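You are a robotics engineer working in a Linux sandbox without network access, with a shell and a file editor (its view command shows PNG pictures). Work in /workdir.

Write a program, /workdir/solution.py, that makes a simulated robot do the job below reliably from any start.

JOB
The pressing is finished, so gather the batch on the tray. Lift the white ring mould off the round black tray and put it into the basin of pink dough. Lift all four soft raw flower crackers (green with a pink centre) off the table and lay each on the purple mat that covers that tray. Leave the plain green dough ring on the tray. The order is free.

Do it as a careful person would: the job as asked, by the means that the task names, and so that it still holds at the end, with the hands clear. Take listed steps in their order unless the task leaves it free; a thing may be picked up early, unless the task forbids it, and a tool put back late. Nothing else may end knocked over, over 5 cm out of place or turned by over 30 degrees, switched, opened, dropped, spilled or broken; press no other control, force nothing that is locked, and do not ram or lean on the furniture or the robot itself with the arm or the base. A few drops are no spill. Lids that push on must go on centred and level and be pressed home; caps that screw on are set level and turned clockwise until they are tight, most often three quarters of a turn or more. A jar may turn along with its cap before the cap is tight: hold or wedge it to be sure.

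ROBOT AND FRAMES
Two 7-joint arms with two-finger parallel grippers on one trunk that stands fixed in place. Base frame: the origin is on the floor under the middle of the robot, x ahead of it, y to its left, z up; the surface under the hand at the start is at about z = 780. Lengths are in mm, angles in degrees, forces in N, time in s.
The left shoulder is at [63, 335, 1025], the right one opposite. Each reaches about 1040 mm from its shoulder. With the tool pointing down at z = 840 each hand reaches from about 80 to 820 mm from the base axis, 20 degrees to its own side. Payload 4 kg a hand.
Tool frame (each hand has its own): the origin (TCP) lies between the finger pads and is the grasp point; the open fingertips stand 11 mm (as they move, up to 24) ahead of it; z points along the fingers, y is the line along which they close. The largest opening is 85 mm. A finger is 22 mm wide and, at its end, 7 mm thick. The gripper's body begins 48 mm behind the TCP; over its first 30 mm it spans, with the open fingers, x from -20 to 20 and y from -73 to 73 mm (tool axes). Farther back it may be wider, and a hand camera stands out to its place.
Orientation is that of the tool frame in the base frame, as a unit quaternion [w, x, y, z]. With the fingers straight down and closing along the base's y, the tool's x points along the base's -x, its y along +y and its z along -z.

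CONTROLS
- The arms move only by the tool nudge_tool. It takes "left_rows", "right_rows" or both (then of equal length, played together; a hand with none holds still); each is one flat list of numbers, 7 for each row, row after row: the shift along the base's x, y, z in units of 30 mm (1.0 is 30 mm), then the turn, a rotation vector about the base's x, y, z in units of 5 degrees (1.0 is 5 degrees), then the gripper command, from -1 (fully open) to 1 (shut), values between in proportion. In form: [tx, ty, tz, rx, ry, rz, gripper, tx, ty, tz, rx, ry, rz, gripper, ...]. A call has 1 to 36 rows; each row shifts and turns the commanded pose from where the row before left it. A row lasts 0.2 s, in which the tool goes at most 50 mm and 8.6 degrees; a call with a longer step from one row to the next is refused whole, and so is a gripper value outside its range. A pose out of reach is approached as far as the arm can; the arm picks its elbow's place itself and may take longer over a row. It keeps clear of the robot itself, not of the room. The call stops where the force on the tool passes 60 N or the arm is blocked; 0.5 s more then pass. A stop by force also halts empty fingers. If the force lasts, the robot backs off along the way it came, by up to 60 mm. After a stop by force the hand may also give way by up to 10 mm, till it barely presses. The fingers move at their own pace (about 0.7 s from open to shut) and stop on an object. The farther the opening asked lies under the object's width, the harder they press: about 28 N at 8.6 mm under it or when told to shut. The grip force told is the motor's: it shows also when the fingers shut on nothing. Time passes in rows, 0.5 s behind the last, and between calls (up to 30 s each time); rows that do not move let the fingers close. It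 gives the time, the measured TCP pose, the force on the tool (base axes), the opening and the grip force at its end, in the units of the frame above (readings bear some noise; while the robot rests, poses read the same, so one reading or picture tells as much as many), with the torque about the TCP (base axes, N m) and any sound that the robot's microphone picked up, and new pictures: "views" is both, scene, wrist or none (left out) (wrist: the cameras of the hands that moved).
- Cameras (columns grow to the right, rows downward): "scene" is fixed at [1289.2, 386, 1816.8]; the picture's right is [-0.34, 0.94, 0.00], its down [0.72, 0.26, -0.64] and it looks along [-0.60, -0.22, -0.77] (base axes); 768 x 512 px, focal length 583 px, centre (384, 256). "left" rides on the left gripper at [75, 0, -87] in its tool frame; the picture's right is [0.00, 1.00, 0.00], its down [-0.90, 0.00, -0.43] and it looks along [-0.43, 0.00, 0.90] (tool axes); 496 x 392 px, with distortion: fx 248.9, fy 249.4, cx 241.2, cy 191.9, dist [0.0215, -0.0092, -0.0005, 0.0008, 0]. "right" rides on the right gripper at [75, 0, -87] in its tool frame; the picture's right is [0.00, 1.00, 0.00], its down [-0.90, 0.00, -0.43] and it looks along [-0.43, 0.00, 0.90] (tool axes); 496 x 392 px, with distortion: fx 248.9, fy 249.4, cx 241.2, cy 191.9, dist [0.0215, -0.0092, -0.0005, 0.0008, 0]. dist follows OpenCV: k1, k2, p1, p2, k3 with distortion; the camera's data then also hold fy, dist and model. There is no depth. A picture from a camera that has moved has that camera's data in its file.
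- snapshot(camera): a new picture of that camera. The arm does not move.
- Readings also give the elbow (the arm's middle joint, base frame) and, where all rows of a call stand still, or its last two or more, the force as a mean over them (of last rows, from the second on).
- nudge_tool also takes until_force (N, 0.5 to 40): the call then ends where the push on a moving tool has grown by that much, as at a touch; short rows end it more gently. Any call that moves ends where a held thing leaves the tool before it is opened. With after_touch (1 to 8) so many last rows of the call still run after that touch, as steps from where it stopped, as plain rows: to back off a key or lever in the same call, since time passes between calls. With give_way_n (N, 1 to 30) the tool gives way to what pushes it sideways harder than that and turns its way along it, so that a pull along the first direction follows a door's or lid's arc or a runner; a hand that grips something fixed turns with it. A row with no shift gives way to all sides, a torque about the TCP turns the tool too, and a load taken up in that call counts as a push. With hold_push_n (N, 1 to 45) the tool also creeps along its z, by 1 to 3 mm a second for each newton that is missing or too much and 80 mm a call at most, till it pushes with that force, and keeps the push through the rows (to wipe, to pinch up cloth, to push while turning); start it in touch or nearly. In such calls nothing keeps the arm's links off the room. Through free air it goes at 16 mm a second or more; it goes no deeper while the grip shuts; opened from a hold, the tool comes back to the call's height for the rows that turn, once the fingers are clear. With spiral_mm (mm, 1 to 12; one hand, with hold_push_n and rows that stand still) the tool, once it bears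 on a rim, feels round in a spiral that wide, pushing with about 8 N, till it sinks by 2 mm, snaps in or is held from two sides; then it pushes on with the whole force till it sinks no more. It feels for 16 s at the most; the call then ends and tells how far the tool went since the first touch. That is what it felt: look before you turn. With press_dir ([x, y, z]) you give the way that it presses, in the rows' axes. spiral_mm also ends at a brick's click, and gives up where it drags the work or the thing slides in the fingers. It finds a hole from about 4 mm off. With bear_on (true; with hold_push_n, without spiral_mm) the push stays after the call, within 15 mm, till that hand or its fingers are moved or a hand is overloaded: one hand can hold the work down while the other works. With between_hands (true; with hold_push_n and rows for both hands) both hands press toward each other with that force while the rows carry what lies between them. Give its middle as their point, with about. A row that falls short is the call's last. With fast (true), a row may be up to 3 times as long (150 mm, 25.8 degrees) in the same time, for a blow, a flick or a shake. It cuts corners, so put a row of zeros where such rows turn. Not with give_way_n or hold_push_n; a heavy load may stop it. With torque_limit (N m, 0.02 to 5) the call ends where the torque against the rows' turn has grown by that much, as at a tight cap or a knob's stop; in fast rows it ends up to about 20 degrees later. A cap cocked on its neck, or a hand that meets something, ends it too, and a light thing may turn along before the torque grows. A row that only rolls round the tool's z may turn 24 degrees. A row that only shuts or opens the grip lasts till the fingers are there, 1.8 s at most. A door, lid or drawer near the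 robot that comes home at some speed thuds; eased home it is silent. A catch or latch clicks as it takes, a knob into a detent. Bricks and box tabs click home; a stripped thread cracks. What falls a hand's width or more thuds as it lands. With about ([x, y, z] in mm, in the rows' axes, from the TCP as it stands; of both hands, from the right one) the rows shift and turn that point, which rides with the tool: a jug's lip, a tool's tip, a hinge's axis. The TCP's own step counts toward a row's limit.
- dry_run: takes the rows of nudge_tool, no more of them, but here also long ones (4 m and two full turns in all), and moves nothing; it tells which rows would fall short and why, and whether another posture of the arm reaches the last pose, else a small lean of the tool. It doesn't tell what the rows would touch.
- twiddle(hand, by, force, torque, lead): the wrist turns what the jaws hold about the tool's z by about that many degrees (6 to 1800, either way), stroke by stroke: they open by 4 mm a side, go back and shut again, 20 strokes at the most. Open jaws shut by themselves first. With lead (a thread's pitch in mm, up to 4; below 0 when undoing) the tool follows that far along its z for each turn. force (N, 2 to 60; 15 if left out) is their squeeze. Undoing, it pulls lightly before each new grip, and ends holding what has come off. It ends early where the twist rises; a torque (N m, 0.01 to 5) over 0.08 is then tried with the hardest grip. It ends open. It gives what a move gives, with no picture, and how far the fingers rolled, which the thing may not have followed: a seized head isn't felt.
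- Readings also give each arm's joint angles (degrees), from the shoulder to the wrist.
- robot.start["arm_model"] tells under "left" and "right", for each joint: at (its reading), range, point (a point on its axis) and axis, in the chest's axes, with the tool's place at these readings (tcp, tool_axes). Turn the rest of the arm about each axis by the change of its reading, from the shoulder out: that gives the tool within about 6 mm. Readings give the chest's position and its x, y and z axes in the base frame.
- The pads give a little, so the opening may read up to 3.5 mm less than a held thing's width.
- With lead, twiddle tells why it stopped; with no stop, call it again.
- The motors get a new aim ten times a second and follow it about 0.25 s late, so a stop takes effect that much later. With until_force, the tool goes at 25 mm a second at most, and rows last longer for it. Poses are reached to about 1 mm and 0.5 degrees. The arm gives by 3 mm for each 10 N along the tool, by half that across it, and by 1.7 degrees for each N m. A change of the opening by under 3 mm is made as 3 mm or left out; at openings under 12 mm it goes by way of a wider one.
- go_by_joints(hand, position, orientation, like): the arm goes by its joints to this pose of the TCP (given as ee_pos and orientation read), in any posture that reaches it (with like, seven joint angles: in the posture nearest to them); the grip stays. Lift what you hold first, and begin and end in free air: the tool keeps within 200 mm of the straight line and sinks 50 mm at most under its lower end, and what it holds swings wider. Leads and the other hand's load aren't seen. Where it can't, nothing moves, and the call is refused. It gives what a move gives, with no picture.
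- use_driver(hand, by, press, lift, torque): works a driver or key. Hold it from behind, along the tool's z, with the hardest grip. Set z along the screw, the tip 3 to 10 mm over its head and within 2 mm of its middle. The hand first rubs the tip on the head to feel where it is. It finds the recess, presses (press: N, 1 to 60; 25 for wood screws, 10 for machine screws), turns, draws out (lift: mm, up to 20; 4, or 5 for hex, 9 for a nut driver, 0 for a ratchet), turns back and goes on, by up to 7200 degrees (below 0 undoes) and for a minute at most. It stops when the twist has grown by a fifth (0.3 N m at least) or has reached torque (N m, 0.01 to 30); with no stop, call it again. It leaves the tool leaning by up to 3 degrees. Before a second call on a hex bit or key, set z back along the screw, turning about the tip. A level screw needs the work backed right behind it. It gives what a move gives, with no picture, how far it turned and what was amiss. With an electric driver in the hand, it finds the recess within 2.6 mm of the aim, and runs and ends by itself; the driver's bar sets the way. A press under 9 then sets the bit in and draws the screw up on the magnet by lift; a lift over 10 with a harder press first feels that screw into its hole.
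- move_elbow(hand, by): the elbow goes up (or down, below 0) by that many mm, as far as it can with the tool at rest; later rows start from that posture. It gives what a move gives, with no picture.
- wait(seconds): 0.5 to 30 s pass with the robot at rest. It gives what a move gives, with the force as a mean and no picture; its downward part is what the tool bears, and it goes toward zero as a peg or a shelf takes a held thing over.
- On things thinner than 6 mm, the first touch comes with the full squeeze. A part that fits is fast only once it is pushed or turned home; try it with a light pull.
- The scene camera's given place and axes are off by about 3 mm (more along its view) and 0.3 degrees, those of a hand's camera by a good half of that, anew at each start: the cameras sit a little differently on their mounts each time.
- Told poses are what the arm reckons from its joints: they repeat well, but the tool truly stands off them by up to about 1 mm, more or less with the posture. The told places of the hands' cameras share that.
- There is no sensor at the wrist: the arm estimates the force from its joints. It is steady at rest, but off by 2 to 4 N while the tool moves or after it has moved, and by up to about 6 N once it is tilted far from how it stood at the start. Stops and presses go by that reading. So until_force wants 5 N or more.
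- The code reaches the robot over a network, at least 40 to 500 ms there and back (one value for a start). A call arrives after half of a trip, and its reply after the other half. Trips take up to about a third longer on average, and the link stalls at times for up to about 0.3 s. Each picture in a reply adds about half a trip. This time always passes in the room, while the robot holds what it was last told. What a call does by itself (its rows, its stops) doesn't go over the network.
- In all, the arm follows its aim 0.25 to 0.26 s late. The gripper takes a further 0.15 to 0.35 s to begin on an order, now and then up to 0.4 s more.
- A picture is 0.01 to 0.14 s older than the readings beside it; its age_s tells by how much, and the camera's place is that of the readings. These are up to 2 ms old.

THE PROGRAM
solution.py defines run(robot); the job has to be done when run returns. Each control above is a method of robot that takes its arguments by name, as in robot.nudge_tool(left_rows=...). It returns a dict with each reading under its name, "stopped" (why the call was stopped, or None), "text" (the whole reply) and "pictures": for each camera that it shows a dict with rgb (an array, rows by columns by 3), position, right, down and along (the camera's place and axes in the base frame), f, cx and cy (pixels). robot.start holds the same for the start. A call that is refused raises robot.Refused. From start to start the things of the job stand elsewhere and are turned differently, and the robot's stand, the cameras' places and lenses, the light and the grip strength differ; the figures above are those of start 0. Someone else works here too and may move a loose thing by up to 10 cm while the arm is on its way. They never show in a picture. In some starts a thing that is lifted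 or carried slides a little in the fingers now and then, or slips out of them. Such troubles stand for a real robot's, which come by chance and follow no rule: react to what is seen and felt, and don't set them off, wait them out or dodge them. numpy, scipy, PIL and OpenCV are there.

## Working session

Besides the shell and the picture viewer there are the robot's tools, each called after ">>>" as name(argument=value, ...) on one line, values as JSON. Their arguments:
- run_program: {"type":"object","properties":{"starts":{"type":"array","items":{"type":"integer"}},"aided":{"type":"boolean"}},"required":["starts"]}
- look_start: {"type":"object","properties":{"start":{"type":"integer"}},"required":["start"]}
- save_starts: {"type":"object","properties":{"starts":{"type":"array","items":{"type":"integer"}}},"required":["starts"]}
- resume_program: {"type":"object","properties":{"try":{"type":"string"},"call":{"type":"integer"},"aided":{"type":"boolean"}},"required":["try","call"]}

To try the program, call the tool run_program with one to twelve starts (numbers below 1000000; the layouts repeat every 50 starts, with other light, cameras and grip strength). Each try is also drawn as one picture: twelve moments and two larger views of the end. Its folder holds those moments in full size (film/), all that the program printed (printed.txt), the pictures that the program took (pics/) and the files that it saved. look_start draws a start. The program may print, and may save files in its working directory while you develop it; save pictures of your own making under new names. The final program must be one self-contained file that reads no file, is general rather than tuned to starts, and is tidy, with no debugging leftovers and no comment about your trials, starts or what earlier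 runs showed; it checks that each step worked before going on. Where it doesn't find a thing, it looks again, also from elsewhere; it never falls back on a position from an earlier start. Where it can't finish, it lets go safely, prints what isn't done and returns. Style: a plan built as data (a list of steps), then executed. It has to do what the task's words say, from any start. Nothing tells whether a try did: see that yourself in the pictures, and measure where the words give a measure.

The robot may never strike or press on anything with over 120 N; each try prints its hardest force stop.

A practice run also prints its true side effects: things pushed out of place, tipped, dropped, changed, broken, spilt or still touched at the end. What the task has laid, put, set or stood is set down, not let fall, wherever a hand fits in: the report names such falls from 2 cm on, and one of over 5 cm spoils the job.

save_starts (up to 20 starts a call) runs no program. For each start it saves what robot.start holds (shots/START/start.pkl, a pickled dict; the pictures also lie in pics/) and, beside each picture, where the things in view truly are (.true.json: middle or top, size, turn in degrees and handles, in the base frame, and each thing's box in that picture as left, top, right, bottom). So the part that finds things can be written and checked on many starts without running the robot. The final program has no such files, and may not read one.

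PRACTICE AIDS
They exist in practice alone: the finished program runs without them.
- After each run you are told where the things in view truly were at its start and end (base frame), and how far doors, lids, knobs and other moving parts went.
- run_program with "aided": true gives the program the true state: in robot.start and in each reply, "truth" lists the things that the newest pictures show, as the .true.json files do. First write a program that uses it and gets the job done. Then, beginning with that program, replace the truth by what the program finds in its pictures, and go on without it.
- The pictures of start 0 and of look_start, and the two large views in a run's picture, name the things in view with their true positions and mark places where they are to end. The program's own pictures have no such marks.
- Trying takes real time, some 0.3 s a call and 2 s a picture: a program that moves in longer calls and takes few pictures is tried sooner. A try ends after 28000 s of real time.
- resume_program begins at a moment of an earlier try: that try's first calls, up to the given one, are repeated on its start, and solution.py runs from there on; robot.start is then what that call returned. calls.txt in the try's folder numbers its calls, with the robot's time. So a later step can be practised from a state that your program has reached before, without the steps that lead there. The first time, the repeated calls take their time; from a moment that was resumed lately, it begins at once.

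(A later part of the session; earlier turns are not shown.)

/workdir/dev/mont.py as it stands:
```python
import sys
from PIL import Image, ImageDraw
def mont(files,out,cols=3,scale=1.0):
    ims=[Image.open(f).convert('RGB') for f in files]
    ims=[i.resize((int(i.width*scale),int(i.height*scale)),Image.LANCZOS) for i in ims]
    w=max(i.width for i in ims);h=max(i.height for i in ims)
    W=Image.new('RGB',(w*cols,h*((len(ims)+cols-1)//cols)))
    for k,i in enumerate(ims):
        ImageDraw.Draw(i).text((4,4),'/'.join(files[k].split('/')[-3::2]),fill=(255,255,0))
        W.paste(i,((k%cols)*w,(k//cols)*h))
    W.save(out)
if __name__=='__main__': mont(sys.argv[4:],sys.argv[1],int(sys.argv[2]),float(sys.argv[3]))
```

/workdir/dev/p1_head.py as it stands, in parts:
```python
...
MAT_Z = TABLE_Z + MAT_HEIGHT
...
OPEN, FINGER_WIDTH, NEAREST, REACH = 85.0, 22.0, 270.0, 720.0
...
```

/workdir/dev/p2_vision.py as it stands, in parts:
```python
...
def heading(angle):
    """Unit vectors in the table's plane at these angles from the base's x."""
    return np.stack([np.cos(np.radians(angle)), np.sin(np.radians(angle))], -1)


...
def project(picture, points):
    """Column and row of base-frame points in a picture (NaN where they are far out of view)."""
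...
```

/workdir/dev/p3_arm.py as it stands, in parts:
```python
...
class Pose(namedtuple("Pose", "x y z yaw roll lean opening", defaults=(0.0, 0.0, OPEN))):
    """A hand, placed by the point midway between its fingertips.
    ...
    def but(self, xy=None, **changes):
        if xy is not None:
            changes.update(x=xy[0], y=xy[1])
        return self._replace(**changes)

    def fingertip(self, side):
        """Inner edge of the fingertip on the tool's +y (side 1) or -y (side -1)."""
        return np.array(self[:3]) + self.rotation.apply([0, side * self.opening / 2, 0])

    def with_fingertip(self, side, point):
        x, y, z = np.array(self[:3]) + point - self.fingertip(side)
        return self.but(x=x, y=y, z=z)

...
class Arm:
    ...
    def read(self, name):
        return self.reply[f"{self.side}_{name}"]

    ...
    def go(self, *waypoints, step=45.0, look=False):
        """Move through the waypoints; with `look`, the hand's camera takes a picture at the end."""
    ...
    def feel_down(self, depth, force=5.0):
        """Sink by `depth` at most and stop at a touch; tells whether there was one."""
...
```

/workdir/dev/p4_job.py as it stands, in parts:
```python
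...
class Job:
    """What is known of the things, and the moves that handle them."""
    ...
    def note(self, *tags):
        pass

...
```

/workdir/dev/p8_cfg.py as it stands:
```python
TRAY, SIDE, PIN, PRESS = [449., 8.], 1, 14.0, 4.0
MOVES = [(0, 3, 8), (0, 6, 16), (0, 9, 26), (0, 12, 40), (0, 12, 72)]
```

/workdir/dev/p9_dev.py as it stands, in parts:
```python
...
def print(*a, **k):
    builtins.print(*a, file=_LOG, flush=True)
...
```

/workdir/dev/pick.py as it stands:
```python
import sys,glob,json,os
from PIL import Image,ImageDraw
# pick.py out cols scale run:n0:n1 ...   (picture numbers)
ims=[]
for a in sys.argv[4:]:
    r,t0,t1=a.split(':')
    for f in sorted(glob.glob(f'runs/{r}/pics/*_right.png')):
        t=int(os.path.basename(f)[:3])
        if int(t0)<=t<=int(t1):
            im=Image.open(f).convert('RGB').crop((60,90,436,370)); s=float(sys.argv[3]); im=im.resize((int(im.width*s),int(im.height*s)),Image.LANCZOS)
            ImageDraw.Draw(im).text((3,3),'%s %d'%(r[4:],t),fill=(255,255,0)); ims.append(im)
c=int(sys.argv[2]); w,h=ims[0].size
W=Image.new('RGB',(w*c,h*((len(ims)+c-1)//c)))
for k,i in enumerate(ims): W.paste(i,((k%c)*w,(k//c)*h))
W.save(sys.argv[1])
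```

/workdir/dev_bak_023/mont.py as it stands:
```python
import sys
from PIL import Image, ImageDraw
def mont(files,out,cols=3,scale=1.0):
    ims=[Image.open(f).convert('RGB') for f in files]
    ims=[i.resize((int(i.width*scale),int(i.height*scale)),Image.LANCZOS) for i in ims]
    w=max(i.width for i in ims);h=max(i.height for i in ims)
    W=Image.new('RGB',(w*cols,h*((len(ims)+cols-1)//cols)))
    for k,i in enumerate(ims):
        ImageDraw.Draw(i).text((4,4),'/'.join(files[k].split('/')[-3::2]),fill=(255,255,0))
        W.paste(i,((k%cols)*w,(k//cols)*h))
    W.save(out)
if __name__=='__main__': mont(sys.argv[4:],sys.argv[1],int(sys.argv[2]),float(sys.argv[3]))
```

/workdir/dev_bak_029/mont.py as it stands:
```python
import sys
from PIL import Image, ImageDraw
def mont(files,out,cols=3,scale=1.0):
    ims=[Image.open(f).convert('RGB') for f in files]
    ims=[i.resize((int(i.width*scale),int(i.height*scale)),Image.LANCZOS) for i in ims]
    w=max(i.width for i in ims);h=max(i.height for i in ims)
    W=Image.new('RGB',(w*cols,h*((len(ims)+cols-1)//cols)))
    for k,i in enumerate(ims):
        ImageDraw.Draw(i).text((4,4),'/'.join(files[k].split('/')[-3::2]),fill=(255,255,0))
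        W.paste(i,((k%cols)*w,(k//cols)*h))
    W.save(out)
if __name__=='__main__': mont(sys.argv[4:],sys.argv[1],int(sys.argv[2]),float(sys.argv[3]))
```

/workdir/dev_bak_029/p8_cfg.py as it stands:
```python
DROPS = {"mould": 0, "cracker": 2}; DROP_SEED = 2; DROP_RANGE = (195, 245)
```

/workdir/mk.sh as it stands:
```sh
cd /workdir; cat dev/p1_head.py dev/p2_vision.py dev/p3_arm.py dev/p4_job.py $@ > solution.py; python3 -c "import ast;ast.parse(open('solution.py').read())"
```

View /workdir/v/b.png

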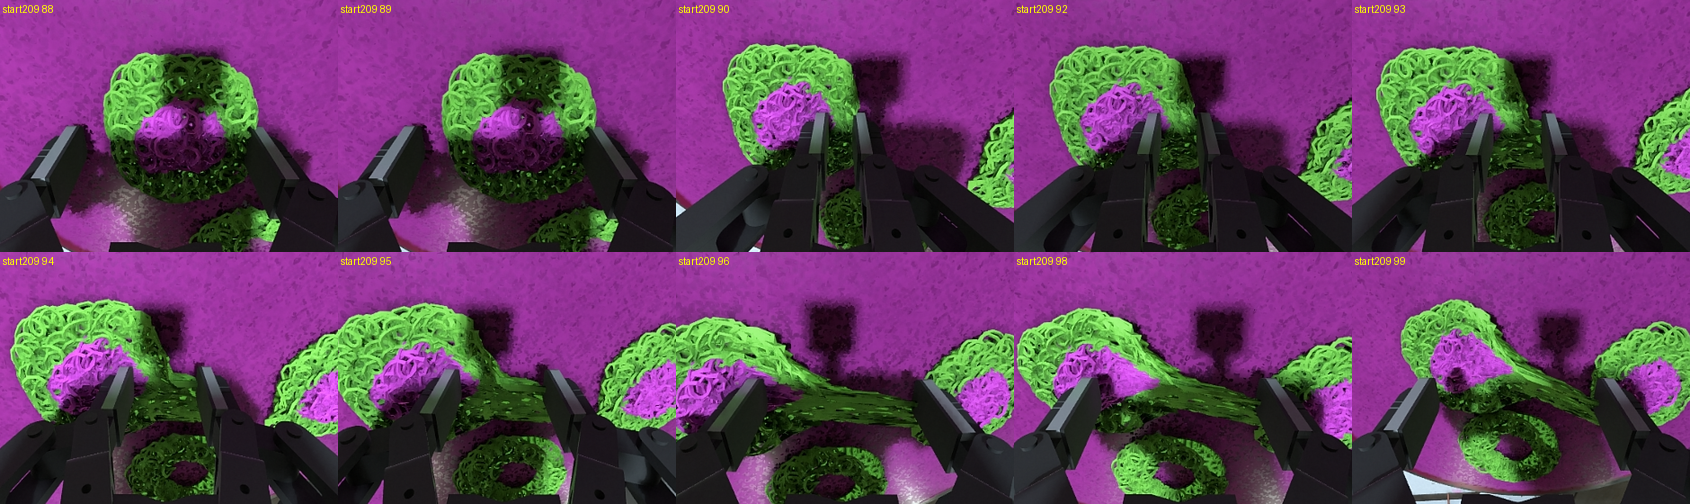

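```bash
cd /workdir; cat > dev/p8_exp.py <<'E'


def run(robot):
    from PIL import Image
    job = Job(robot); arm = job.right; job.tray = np.array(TRAY); L = job.left
    arm.pose = arm.pose.but(yaw=arm.pose.yaw % 360, opening=OPEN); L.pose = L.pose.but(yaw=L.pose.yaw % 360)
    surface = MAT_Z; side = SIDE; n = [0]
    print(arm.pose)
    tip = arm.pose.fingertip(side)
    yaw = 275
    view = Pose(*(tip[:2] - heading(yaw) * 85), surface + 22, yaw, lean=40.0)
    L.go(view.but(view.xy + [0, 150], z=1050, lean=0), view.but(view.xy + [0, 100], z=950), view)
    def shot(tag):
        p = robot.snapshot(camera="left")["pictures"]["left"]
        u = project(p, arm.pose.fingertip(side)); u = np.clip(u, [70, 60], [426, 332]).astype(int)
        Image.fromarray(np.asarray(p["rgb"], np.uint8)).crop((u[0] - 70, u[1] - 60, u[0] + 70, u[1] + 60)).resize((420, 360), Image.BICUBIC).save("s%02d.png" % n[0]); n[0] += 1
        job.note(tag)
    shot("open")
    base = arm.pose
    def at(dz, out=0.0, **k):
        return base.but(**k).with_fingertip(side, tip + [*(heading(base.yaw + 90) * side * out), dz])
    arm.go(at(12), step=6, look=True); shot("up12")
    arm.go(at(25), step=6, look=True); shot("up25")
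    arm.go(at(40), step=6, look=True); shot("up40")
    arm.go(at(8, 20, roll=-30.0 * side), step=6, look=True); shot("roll")
    arm.go(at(25, 35, roll=-30.0 * side), step=6, look=True); shot("roll up")
    arm.go(at(0, 35, roll=-30.0 * side), step=6, look=True); shot("down")
    arm.go(at(20, 40, roll=-30.0 * side), step=6, look=True); shot("up")
E
sh mk.sh dev/p9_dev.py dev/p8_cfg.py dev/p8_exp.py
```

```text
(no output)
```

>>> resume_program(try="036_start209", call=64, aided=true)

```text
start 209: the program ran to its end; ended at 172 s after 16 calls; force stops 0; side effects: raw is still touched; picture: runs/039_start209/film.png
truly, at the start (base frame, mm): ring mould middle [399.0, -71.0, 842.0], turned 134.0 degrees; pink dough basin middle [783.0, 450.0, 863.0], turned -90.0 degrees; raw flower cracker middle [352.0, -335.0, 784.0]; round tray top top [449.0, 8.0, 832.0], turned -90.0 degrees; raw flower cracker middle [361.0, -449.0, 784.0]; raw flower cracker middle [485.0, -306.0, 785.0]; raw flower cracker middle [500.0, -449.0, 784.0]; green dough ring middle [436.0, 142.0, 839.0]; net mat middle [441.0, 3.0, 835.0], its own corners [[300.0, 143.0, 835.0], [304.0, -135.0, 835.0], [563.0, -150.0, 835.0], [579.0, 142.0, 835.0]], 100% lying open; net mat middle [448.0, 8.0, 834.0], its own corners [[318.0, 157.0, 834.0], [297.0, -124.0, 834.0], [578.0, -142.0, 834.0], [583.0, 154.0, 834.0]], 100% lying open; net mat middle [453.0, 12.0, 833.0], its own corners [[311.0, 158.0, 833.0], [320.0, -143.0, 833.0], [595.0, -134.0, 833.0], [585.0, 166.0, 833.0]], 100% lying open; round footed tray middle [449.0, 8.0, 806.0], turned -90.0 degrees; pink dough plunger middle [392.0, 409.0, 815.0], turned 16.0 degrees
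truly, at the end (base frame, mm): ring mould middle [848.0, 493.0, 793.0], turned 133.0 degrees; pink dough basin middle [783.0, 450.0, 863.0], turned -90.0 degrees; raw flower cracker middle [486.0, 55.0, 847.0]; round tray top top [449.0, 8.0, 832.0], turned -90.0 degrees; raw flower cracker middle [361.0, -449.0, 784.0]; raw flower cracker middle [362.0, 47.0, 841.0]; raw flower cracker middle [500.0, -449.0, 784.0]; green dough ring middle [436.0, 140.0, 839.0]; net mat middle [453.0, 11.0, 833.0], its own corners [[310.0, 156.0, 833.0], [321.0, -146.0, 833.0], [596.0, -135.0, 833.0], [584.0, 166.0, 833.0]], 100% lying open; net mat middle [448.0, 6.0, 834.0], its own corners [[318.0, 155.0, 834.0], [297.0, -126.0, 834.0], [579.0, -143.0, 834.0], [582.0, 153.0, 834.0]], 100% lying open; net mat middle [441.0, 1.0, 835.0], its own corners [[300.0, 140.0, 835.0], [305.0, -138.0, 835.0], [565.0, -151.0, 835.0], [579.0, 142.0, 835.0]], 100% lying open; round footed tray middle [449.0, 8.0, 806.0], turned -90.0 degrees; packing strap offcut middle [562.0, 336.0, 780.0], its own corners [[465.0, 319.0, 780.0], [459.0, 302.0, 780.0], [664.0, 355.0, 780.0], [660.0, 369.0, 780.0]], 100% lying open; pink dough plunger middle [392.0, 409.0, 815.0], turned 16.0 degrees; pink dough press middle [388.0, 423.0, 813.0], turned 16.0 degrees; bamboo stick middle [499.0, 401.0, 782.0], turned -86.0 degrees
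```

```bash
cd /workdir; cat runs/039_start209/log.txt | cut -c1-130; python3 dev/mont.py v/b.png 4 1 runs/039_start209/s0*.png
```

```text
Pose(x=np.float64(523.5477130626936), y=np.float64(49.88859273903418), z=np.float64(838.429286136527), yaw=np.float64(99.978293514
  open     t 154  ; w 85.1 gf 0.1 Fz 2.8 tipz 857.7 | z 840 top 849 rel -17.7 d 89 38 r 79
  up12     t 156  ; w 85.1 gf 0.1 Fz -1.6 tipz 850.2 | z 844 top 854 rel -6.2 d -6 5 r 79
  up25     t 158  ; w 85.1 gf 0.1 Fz -1.6 tipz 863.8 | z 849 top 865 rel -14.8 d -2 4 r 82
  up40     t 161  ; w 85.1 gf 0.0 Fz -1.7 tipz 878.3 | z 857 top 880 rel -21.3 d 4 4 r 83
  roll     t 164  ; w 85.1 gf 0.1 Fz -0.7 tipz 866.7 | z 841 top 849 rel -25.7 d 6 -8 r 72
  roll up  t 166  ; w 85.1 gf 0.0 Fz -2.4 tipz 884.1 | z 847 top 864 rel -37.1 d 8 -5 r 58
  down     t 169  ; w 85.1 gf 0.1 Fz 1.8 tipz 859.5 | z 842 top 851 rel -17.5 d 10 -8 r 62
  up       t 172  ; w 85.5 gf 0.0 Fz -1.7 tipz 878.9 | z 847 top 860 rel -31.9 d 11 -9 r 59
```

View /workdir/v/b.png

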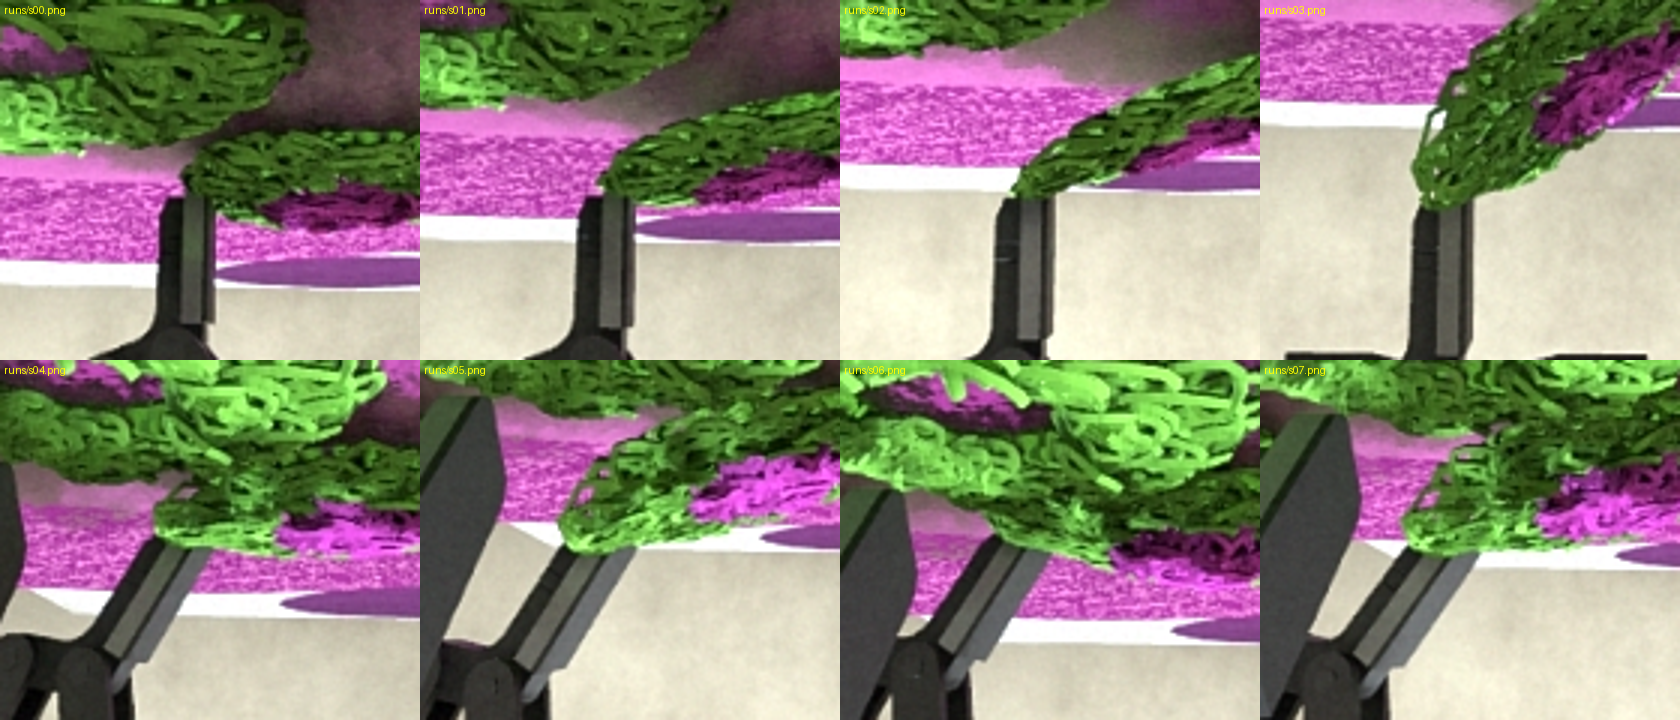

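```bash
cd /workdir; cat > dev/p8_exp.py <<'E'


def run(robot):
    job = Job(robot); arm = job.right; job.tray = np.array(TRAY)
    arm.pose = arm.pose.but(yaw=arm.pose.yaw % 360, opening=OPEN)
    surface = MAT_Z; side = SIDE
    tip = arm.pose.fingertip(side); tip[2] = surface
    base = arm.pose
    def at(dz, out=0.0, along=0.0, **k):
        return base.but(**k).with_fingertip(side, tip + [*(heading(base.yaw + 90) * side * out + heading(base.yaw) * along), dz])
    for roll, (o0, a0), (o1, a1) in WIPES:
        r = -roll * side
        arm.go(at(12, o0, a0, roll=r), step=6)
        arm.feel_down(16)
        z = arm.pose.fingertip(side)[2] - surface
        job.note("touch ", z)
        arm.go(at(z - PRESS, o0, a0, roll=r), at(z - PRESS, o1, a1, roll=r), step=4, look=True); job.note("wiped", arm.read("wrist_force"))
        arm.go(at(25, o1, a1, roll=r), step=6, look=True); job.note("up")
E
cat > dev/p8_cfg.py <<'E'
TRAY, SIDE, PRESS = [449., 8.], 1, 0.0
WIPES = [(10, (0, 0), (20, 0)), (10, (10, 0), (10, 20)), (10, (10, 10), (10, -15)), (30, (0, 0), (20, 0)), (10, (20, 0), (0, 0))]
E
sh mk.sh dev/p9_dev.py dev/p8_cfg.py dev/p8_exp.py
```

```text
(no output)
```

>>> resume_program(try="036_start209", call=64, aided=true)

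```text
start 209: the program ran to its end; ended at 190 s after 20 calls; force stops 0; side effects: raw is still touched; picture: runs/040_start209/film.png
truly, at the start (base frame, mm): ring mould middle [399.0, -71.0, 842.0], turned 134.0 degrees; pink dough basin middle [783.0, 450.0, 863.0], turned -90.0 degrees; raw flower cracker middle [352.0, -335.0, 784.0]; round tray top top [449.0, 8.0, 832.0], turned -90.0 degrees; raw flower cracker middle [361.0, -449.0, 784.0]; raw flower cracker middle [485.0, -306.0, 785.0]; raw flower cracker middle [500.0, -449.0, 784.0]; green dough ring middle [436.0, 142.0, 839.0]; net mat middle [441.0, 3.0, 835.0], its own corners [[300.0, 143.0, 835.0], [304.0, -135.0, 835.0], [563.0, -150.0, 835.0], [579.0, 142.0, 835.0]], 100% lying open; net mat middle [448.0, 8.0, 834.0], its own corners [[318.0, 157.0, 834.0], [297.0, -124.0, 834.0], [578.0, -142.0, 834.0], [583.0, 154.0, 834.0]], 100% lying open; net mat middle [453.0, 12.0, 833.0], its own corners [[311.0, 158.0, 833.0], [320.0, -143.0, 833.0], [595.0, -134.0, 833.0], [585.0, 166.0, 833.0]], 100% lying open; round footed tray middle [449.0, 8.0, 806.0], turned -90.0 degrees; pink dough plunger middle [392.0, 409.0, 815.0], turned 16.0 degrees
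truly, at the end (base frame, mm): ring mould middle [848.0, 493.0, 793.0], turned 133.0 degrees; pink dough basin middle [783.0, 450.0, 863.0], turned -90.0 degrees; raw flower cracker middle [522.0, 53.0, 859.0]; round tray top top [449.0, 8.0, 832.0], turned -90.0 degrees; raw flower cracker middle [361.0, -449.0, 784.0]; raw flower cracker middle [366.0, 42.0, 841.0]; raw flower cracker middle [500.0, -449.0, 784.0]; net mat middle [456.0, 3.0, 833.0], its own corners [[316.0, 152.0, 833.0], [320.0, -150.0, 833.0], [596.0, -145.0, 833.0], [590.0, 156.0, 833.0]], 100% lying open; net mat middle [451.0, -1.0, 834.0], its own corners [[323.0, 150.0, 834.0], [297.0, -131.0, 834.0], [579.0, -153.0, 834.0], [588.0, 144.0, 834.0]], 100% lying open; round footed tray middle [449.0, 8.0, 806.0], turned -90.0 degrees; net mat middle [444.0, -6.0, 835.0], its own corners [[305.0, 135.0, 835.0], [305.0, -142.0, 835.0], [565.0, -161.0, 835.0], [584.0, 132.0, 835.0]], 100% lying open; green dough ring middle [441.0, 133.0, 839.0]; green dough paddle middle [366.0, 626.0, 932.0], turned 121.0 degrees; packing strap offcut middle [562.0, 336.0, 780.0], its own corners [[465.0, 319.0, 780.0], [459.0, 302.0, 780.0], [664.0, 355.0, 780.0], [660.0, 369.0, 780.0]], 100% lying open; pink dough plunger middle [392.0, 409.0, 815.0], turned 16.0 degrees; pink dough press middle [388.0, 423.0, 813.0], turned 16.0 degrees
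```

```bash
cd /workdir; cat runs/040_start209/log.txt | cut -c1-140; python3 dev/pick.py v/b.png 5 0.9 040_start209:88:199
```

```text
  touch    t 152 0.62 ; w 85.1 gf 0.2 Fz 1.8 tipz 844.0 | z 840 top 850 rel -4.0 d -6 4 r 79
  wiped    t 155 [1.9, 0.5, 0.4] ; w 85.1 gf 0.0 Fz 0.4 tipz 844.3 | z 840 top 849 rel -4.3 d -5 4 r 61
  up       t 157  ; w 85.1 gf 0.1 Fz -1.5 tipz 868.1 | z 848 top 864 rel -20.1 d -5 5 r 59
  touch    t 161 0.52 ; w 85.1 gf 0.1 Fz 0.9 tipz 843.9 | z 840 top 850 rel -3.9 d -4 5 r 71
  wiped    t 163 [-0.3, -1.4, 1.7] ; w 85.1 gf 0.1 Fz 1.7 tipz 843.8 | z 840 top 849 rel -3.8 d -10 5 r 76
  up       t 165  ; w 85.1 gf 0.0 Fz -2.3 tipz 867.8 | z 849 top 864 rel -18.8 d -7 6 r 76
  touch    t 169 0.32 ; w 85.1 gf 0.1 Fz 2.4 tipz 843.7 | z 841 top 850 rel -2.7 d -2 4 r 76
  wiped    t 172 [-1.4, 1.9, 0.6] ; w 85.1 gf 0.0 Fz 0.6 tipz 844.1 | z 840 top 849 rel -4.1 d 7 1 r 72
  up       t 174  ; w 85.1 gf 0.1 Fz -2.7 tipz 868.4 | z 854 top 873 rel -14.4 d 6 1 r 72
  touch    t 178 1.81 ; w 85.1 gf 0.1 Fz 2.6 tipz 859.1 | z 840 top 849 rel -19.1 d -2 -1 r 80
  wiped    t 180 [2.7, 0.2, 1.2] ; w 85.1 gf 0.1 Fz 1.2 tipz 859.4 | z 840 top 849 rel -19.4 d -3 -19 r 79
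  up       t 182  ; w 85.1 gf 0.0 Fz -1.6 tipz 881.5 | z 840 top 849 rel -41.5 d -3 -19 r 79
  touch    t 186 0.42 ; w 85.1 gf 0.0 Fz 1.7 tipz 843.8 | z 840 top 849 rel -3.8 d -3 -14 r 79
  wiped    t 188 [-2.6, -0.6, 2.7] ; w 85.1 gf 0.2 Fz 2.7 tipz 843.7 | z 841 top 850 rel -2.7 d -1 3 r 81
  up       t 190  ; w 85.1 gf 0.1 Fz -1.9 tipz 868.3 | z 859 top 877 rel -9.3 d 4 1 r 86
```

View /workdir/v/b.png

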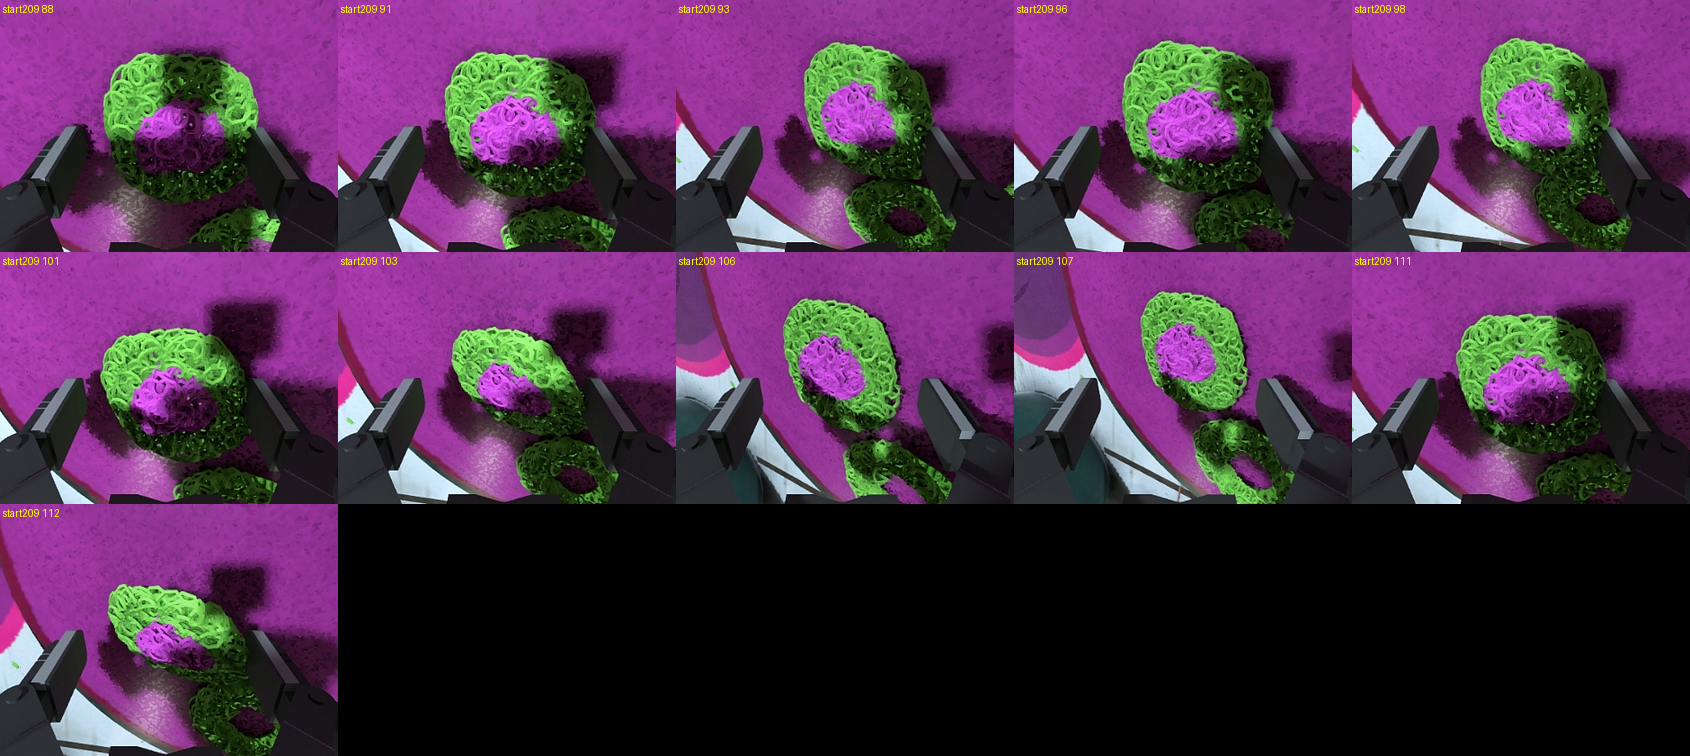

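```bash
cd /workdir; cat dev/p1_head.py dev/p3_arm.py
```

```text
"""Put the ring mould into the basin of pink dough and lay the four crackers on the tray.

Lengths are in mm and angles in degrees, in the robot's base frame.
"""
from collections import namedtuple

import cv2
import numpy as np
from scipy import ndimage
from scipy.spatial.transform import Rotation

# Sizes of the things; heights are above what they stand on.
TABLE_Z = 780.0
MAT_HEIGHT, MAT_RADIUS, TRAY_RADIUS = 56.0, 198.0, 212.0
MOULD_HEIGHT, MOULD_RADIUS = 16.0, 47.3
BASIN_HEIGHT, BASIN_RADIUS, FLOOR_HEIGHT, FLOOR_RADIUS = 163.0, 213.0, 7.0, 128.0
CRACKER_HEIGHT, CRACKER_RADIUS, CRACKERS = 6.0, 46.0, 4
MAT_Z = TABLE_Z + MAT_HEIGHT

# The robot and the part of the table in front of it.
OPEN, FINGER_WIDTH, NEAREST, REACH = 85.0, 22.0, 270.0, 720.0
SHOULDER = {"left": np.array([60.0, 330.0]), "right": np.array([60.0, -330.0])}
SHOULDER_Z, HAND_LENGTH, WRIST_RANGE = 1025.0, 310.0, (250.0, 722.0)
REST = {"left": np.array([400.0, 450.0]), "right": np.array([400.0, -450.0])}
REST_JOINTS = [-19.0, 10.0, 0.0, 90.0, 0.0, 80.0, 19.0]
YAWS = np.arange(100.0, 281.0, 10.0)
HIGH_Z, REST_Z = TABLE_Z + 300, TABLE_Z + 340
WORK_CENTRE, WORK_HALF = np.array([550.0, 0.0]), 800.0

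# How the things are handled.
LANDING_ROLL, RIM_PUSH, CRACKER_GRIP, STRIP_ROLL = 9.0, 6.0, 57.5, 20.0
SPOT_RADIUS, LAID_RADIUS = 90.0, 120.0
OVER_RIM_Z = TABLE_Z + BASIN_HEIGHT + 55
CARRY_Z = MAT_Z + 25
MOULD_FIT = 0.32
TRIES = 6


class Trouble(Exception):
    """A part of a step did not work out."""


# ---------------------------------------------------------------- arms

class Pose(namedtuple("Pose", "x y z yaw roll lean opening", defaults=(0.0, 0.0, OPEN))):
    """A hand, placed by the point midway between its fingertips.

    At yaw 0 the jaws close along the base's y and the camera looks along x. Roll raises the finger
    on the +y side; lean points the fingers the way that the camera looks.
    """

    @property
    def xy(self):
        return np.array(self[:2])

    @property
    def rotation(self):
        return Rotation.from_euler("ZXY", [self.yaw, self.roll, 180 - self.lean], degrees=True)

    @property
    def tcp(self):
        """The fingers swing on links, so their tips stand farther ahead as they close."""
        ahead = np.sqrt(57.15 ** 2 - (self.opening / 2 - 5.4) ** 2) - 32.5
        return np.array(self[:3]) - self.rotation.apply([0, 0, ahead])

    def but(self, xy=None, **changes):
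        if xy is not None:
            changes.update(x=xy[0], y=xy[1])
        return self._replace(**changes)

    def fingertip(self, side):
        """Inner edge of the fingertip on the tool's +y (side 1) or -y (side -1)."""
        return np.array(self[:3]) + self.rotation.apply([0, side * self.opening / 2, 0])

    def with_fingertip(self, side, point):
        x, y, z = np.array(self[:3]) + point - self.fingertip(side)
        return self.but(x=x, y=y, z=z)

    def blend(self, other, count):
        return [Pose(*values) for values in np.linspace(self, other, count + 1)[1:]]


def turn_between(a, b):
    return np.degrees((b.rotation * a.rotation.inv()).as_rotvec())


def path_through(start, waypoints, step, turn=8.0):
    """Poses from the start through the waypoints, at most `step` and `turn` apart."""
    path = [start]
    for goal in waypoints:
        last = path[-1]
        count = max(norm(goal.tcp - last.tcp) / step, np.abs(np.subtract(goal, last)[3:6]).sum() / turn)
        path += last.blend(goal, max(1, int(np.ceil(count - 1e-6))))
    return path[1:]


class Arm:
    def __init__(self, robot, side):
        self.robot, self.side, self.reply = robot, side, robot.start
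        self.pose = Pose(0.0, 0.0, 0.0, 0.0)
        self.pose = self.measured()
        self.picture = self.load = None

    def read(self, name):
        return self.reply[f"{self.side}_{name}"]

    def measured(self):
        w, x, y, z = self.read("orientation")
        level = Rotation.from_quat([x, y, z, w]) * Rotation.from_euler("y", -180, degrees=True)
        yaw, roll, pitch = level.as_euler("ZXY", degrees=True)
        yaw += 360 * round((self.pose.yaw - yaw) / 360)
        pose = Pose(0.0, 0.0, 0.0, yaw, roll, -pitch, self.pose.opening)
        x, y, z = np.array(self.read("ee_pos")) - pose.tcp
        return pose.but(x=x, y=y, z=z)

    def rows(self, path):
        values = []
        for a, b in zip([self.pose] + path, path):
            values += [*(b.tcp - a.tcp) / 30, *turn_between(a, b) / 5, np.clip(1 - 2 * b.opening / OPEN, -1, 1)]
        return {f"{self.side}_rows": [float(v) for v in values]}

    def in_range(self, *poses):
        """Whether these poses leave the elbow neither stretched nor folded to its end."""
        wrists = [pose.tcp - pose.rotation.apply([0, 0, HAND_LENGTH]) for pose in poses]
        return all(WRIST_RANGE[0] < norm(wrist - [*SHOULDER[self.side], SHOULDER_Z]) < WRIST_RANGE[1] for wrist in wrists)

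    def reaches(self, *waypoints):
        path = path_through(self.pose, waypoints, 250, 45)
        return self.in_range(*waypoints[1:]) and "fall short" not in self.robot.dry_run(**self.rows(path))["text"]

    def go(self, *waypoints, step=45.0, look=False):
        """Move through the waypoints; with `look`, the hand's camera takes a picture at the end."""
        path = path_through(self.pose, waypoints, step)
        while path:
            part, path = path[:36], path[36:]
            self.reply = self.robot.nudge_tool(**self.rows(part), views="wrist" if look and not path else "none")
            self.pose, now = part[-1], self.measured()
            if self.reply["stopped"] or "out of reach" in self.reply["text"]:
                self.pose = now
                raise Trouble(self.reply["stopped"] or f"the {self.side} hand fell short of its goal")
        if look:
            pictures = self.reply["pictures"]
            if self.side not in pictures:
                pictures = self.robot.snapshot(camera=self.side)["pictures"]
            self.picture = pictures[self.side]

    def feel_down(self, depth, force=5.0):
        """Sink by `depth` at most and stop at a touch; tells whether there was one."""
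        path = path_through(self.pose, [self.pose.but(z=self.pose.z - depth)], 3.0)
        for first in range(0, len(path), 36):
            part = path[first:first + 36]
            self.reply = self.robot.nudge_tool(**self.rows(part), until_force=force)
            self.pose = part[-1]
            if self.reply["stopped"] or self.measured().z > self.pose.z + 2.5:
                self.pose = self.pose.but(z=self.measured().z)
                return True
        return False

    def jaw_path(self, opening, start=None):
        """Poses that work the jaws slowly while the fingertips keep their height."""
        start = start or self.pose
        count = max(1, int(abs(opening - start.opening) / 3.8))
        return start.blend(start.but(opening=opening), count)

    def rest(self):
        """Rise, and go aside into a posture that leaves every joint room to turn."""
        rest = Pose(*REST[self.side], REST_Z, 180.0, opening=self.pose.opening)
        if self.pose.z < HIGH_Z:
            inward = (SHOULDER[self.side] - self.pose.xy) * 0.1
            self.go(self.pose.but(z=max(self.pose.z, MAT_Z + 90)), self.pose.but(self.pose.xy + inward, z=HIGH_Z))
        x, y, z, w = rest.rotation.as_quat()
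        self.reply = self.robot.go_by_joints(hand=self.side, position=rest.tcp.tolist(),
                                             orientation=[w, x, y, z], like=REST_JOINTS)
        self.pose = rest
        if self.reply["stopped"] or norm(self.measured().tcp - rest.tcp) > 10:
            self.pose = self.measured()
            raise Trouble(f"the {self.side} arm did not reach its resting place")

    def look_over(self, xy, z=HIGH_Z, yaw=None):
        """Look down on a place with open jaws from this height; gives the picture."""
        yaw = self.pose.yaw if yaw is None else yaw
        clear = MAT_Z + 60
        start = self.pose.but(z=max(self.pose.z, clear))
        for yaw in sorted(YAWS[::3], key=lambda other: abs(other - yaw)):
            view = Pose(*(xy - heading(yaw) * 0.17 * (z - TABLE_Z)), z, yaw)
            route = [start, view.but(z=max(z, clear)), view]
            if self.reaches(*route):
                self.go(*route, look=True)
                return self.picture
        raise Trouble(f"the {self.side} hand cannot look at {np.round(xy)}")
```

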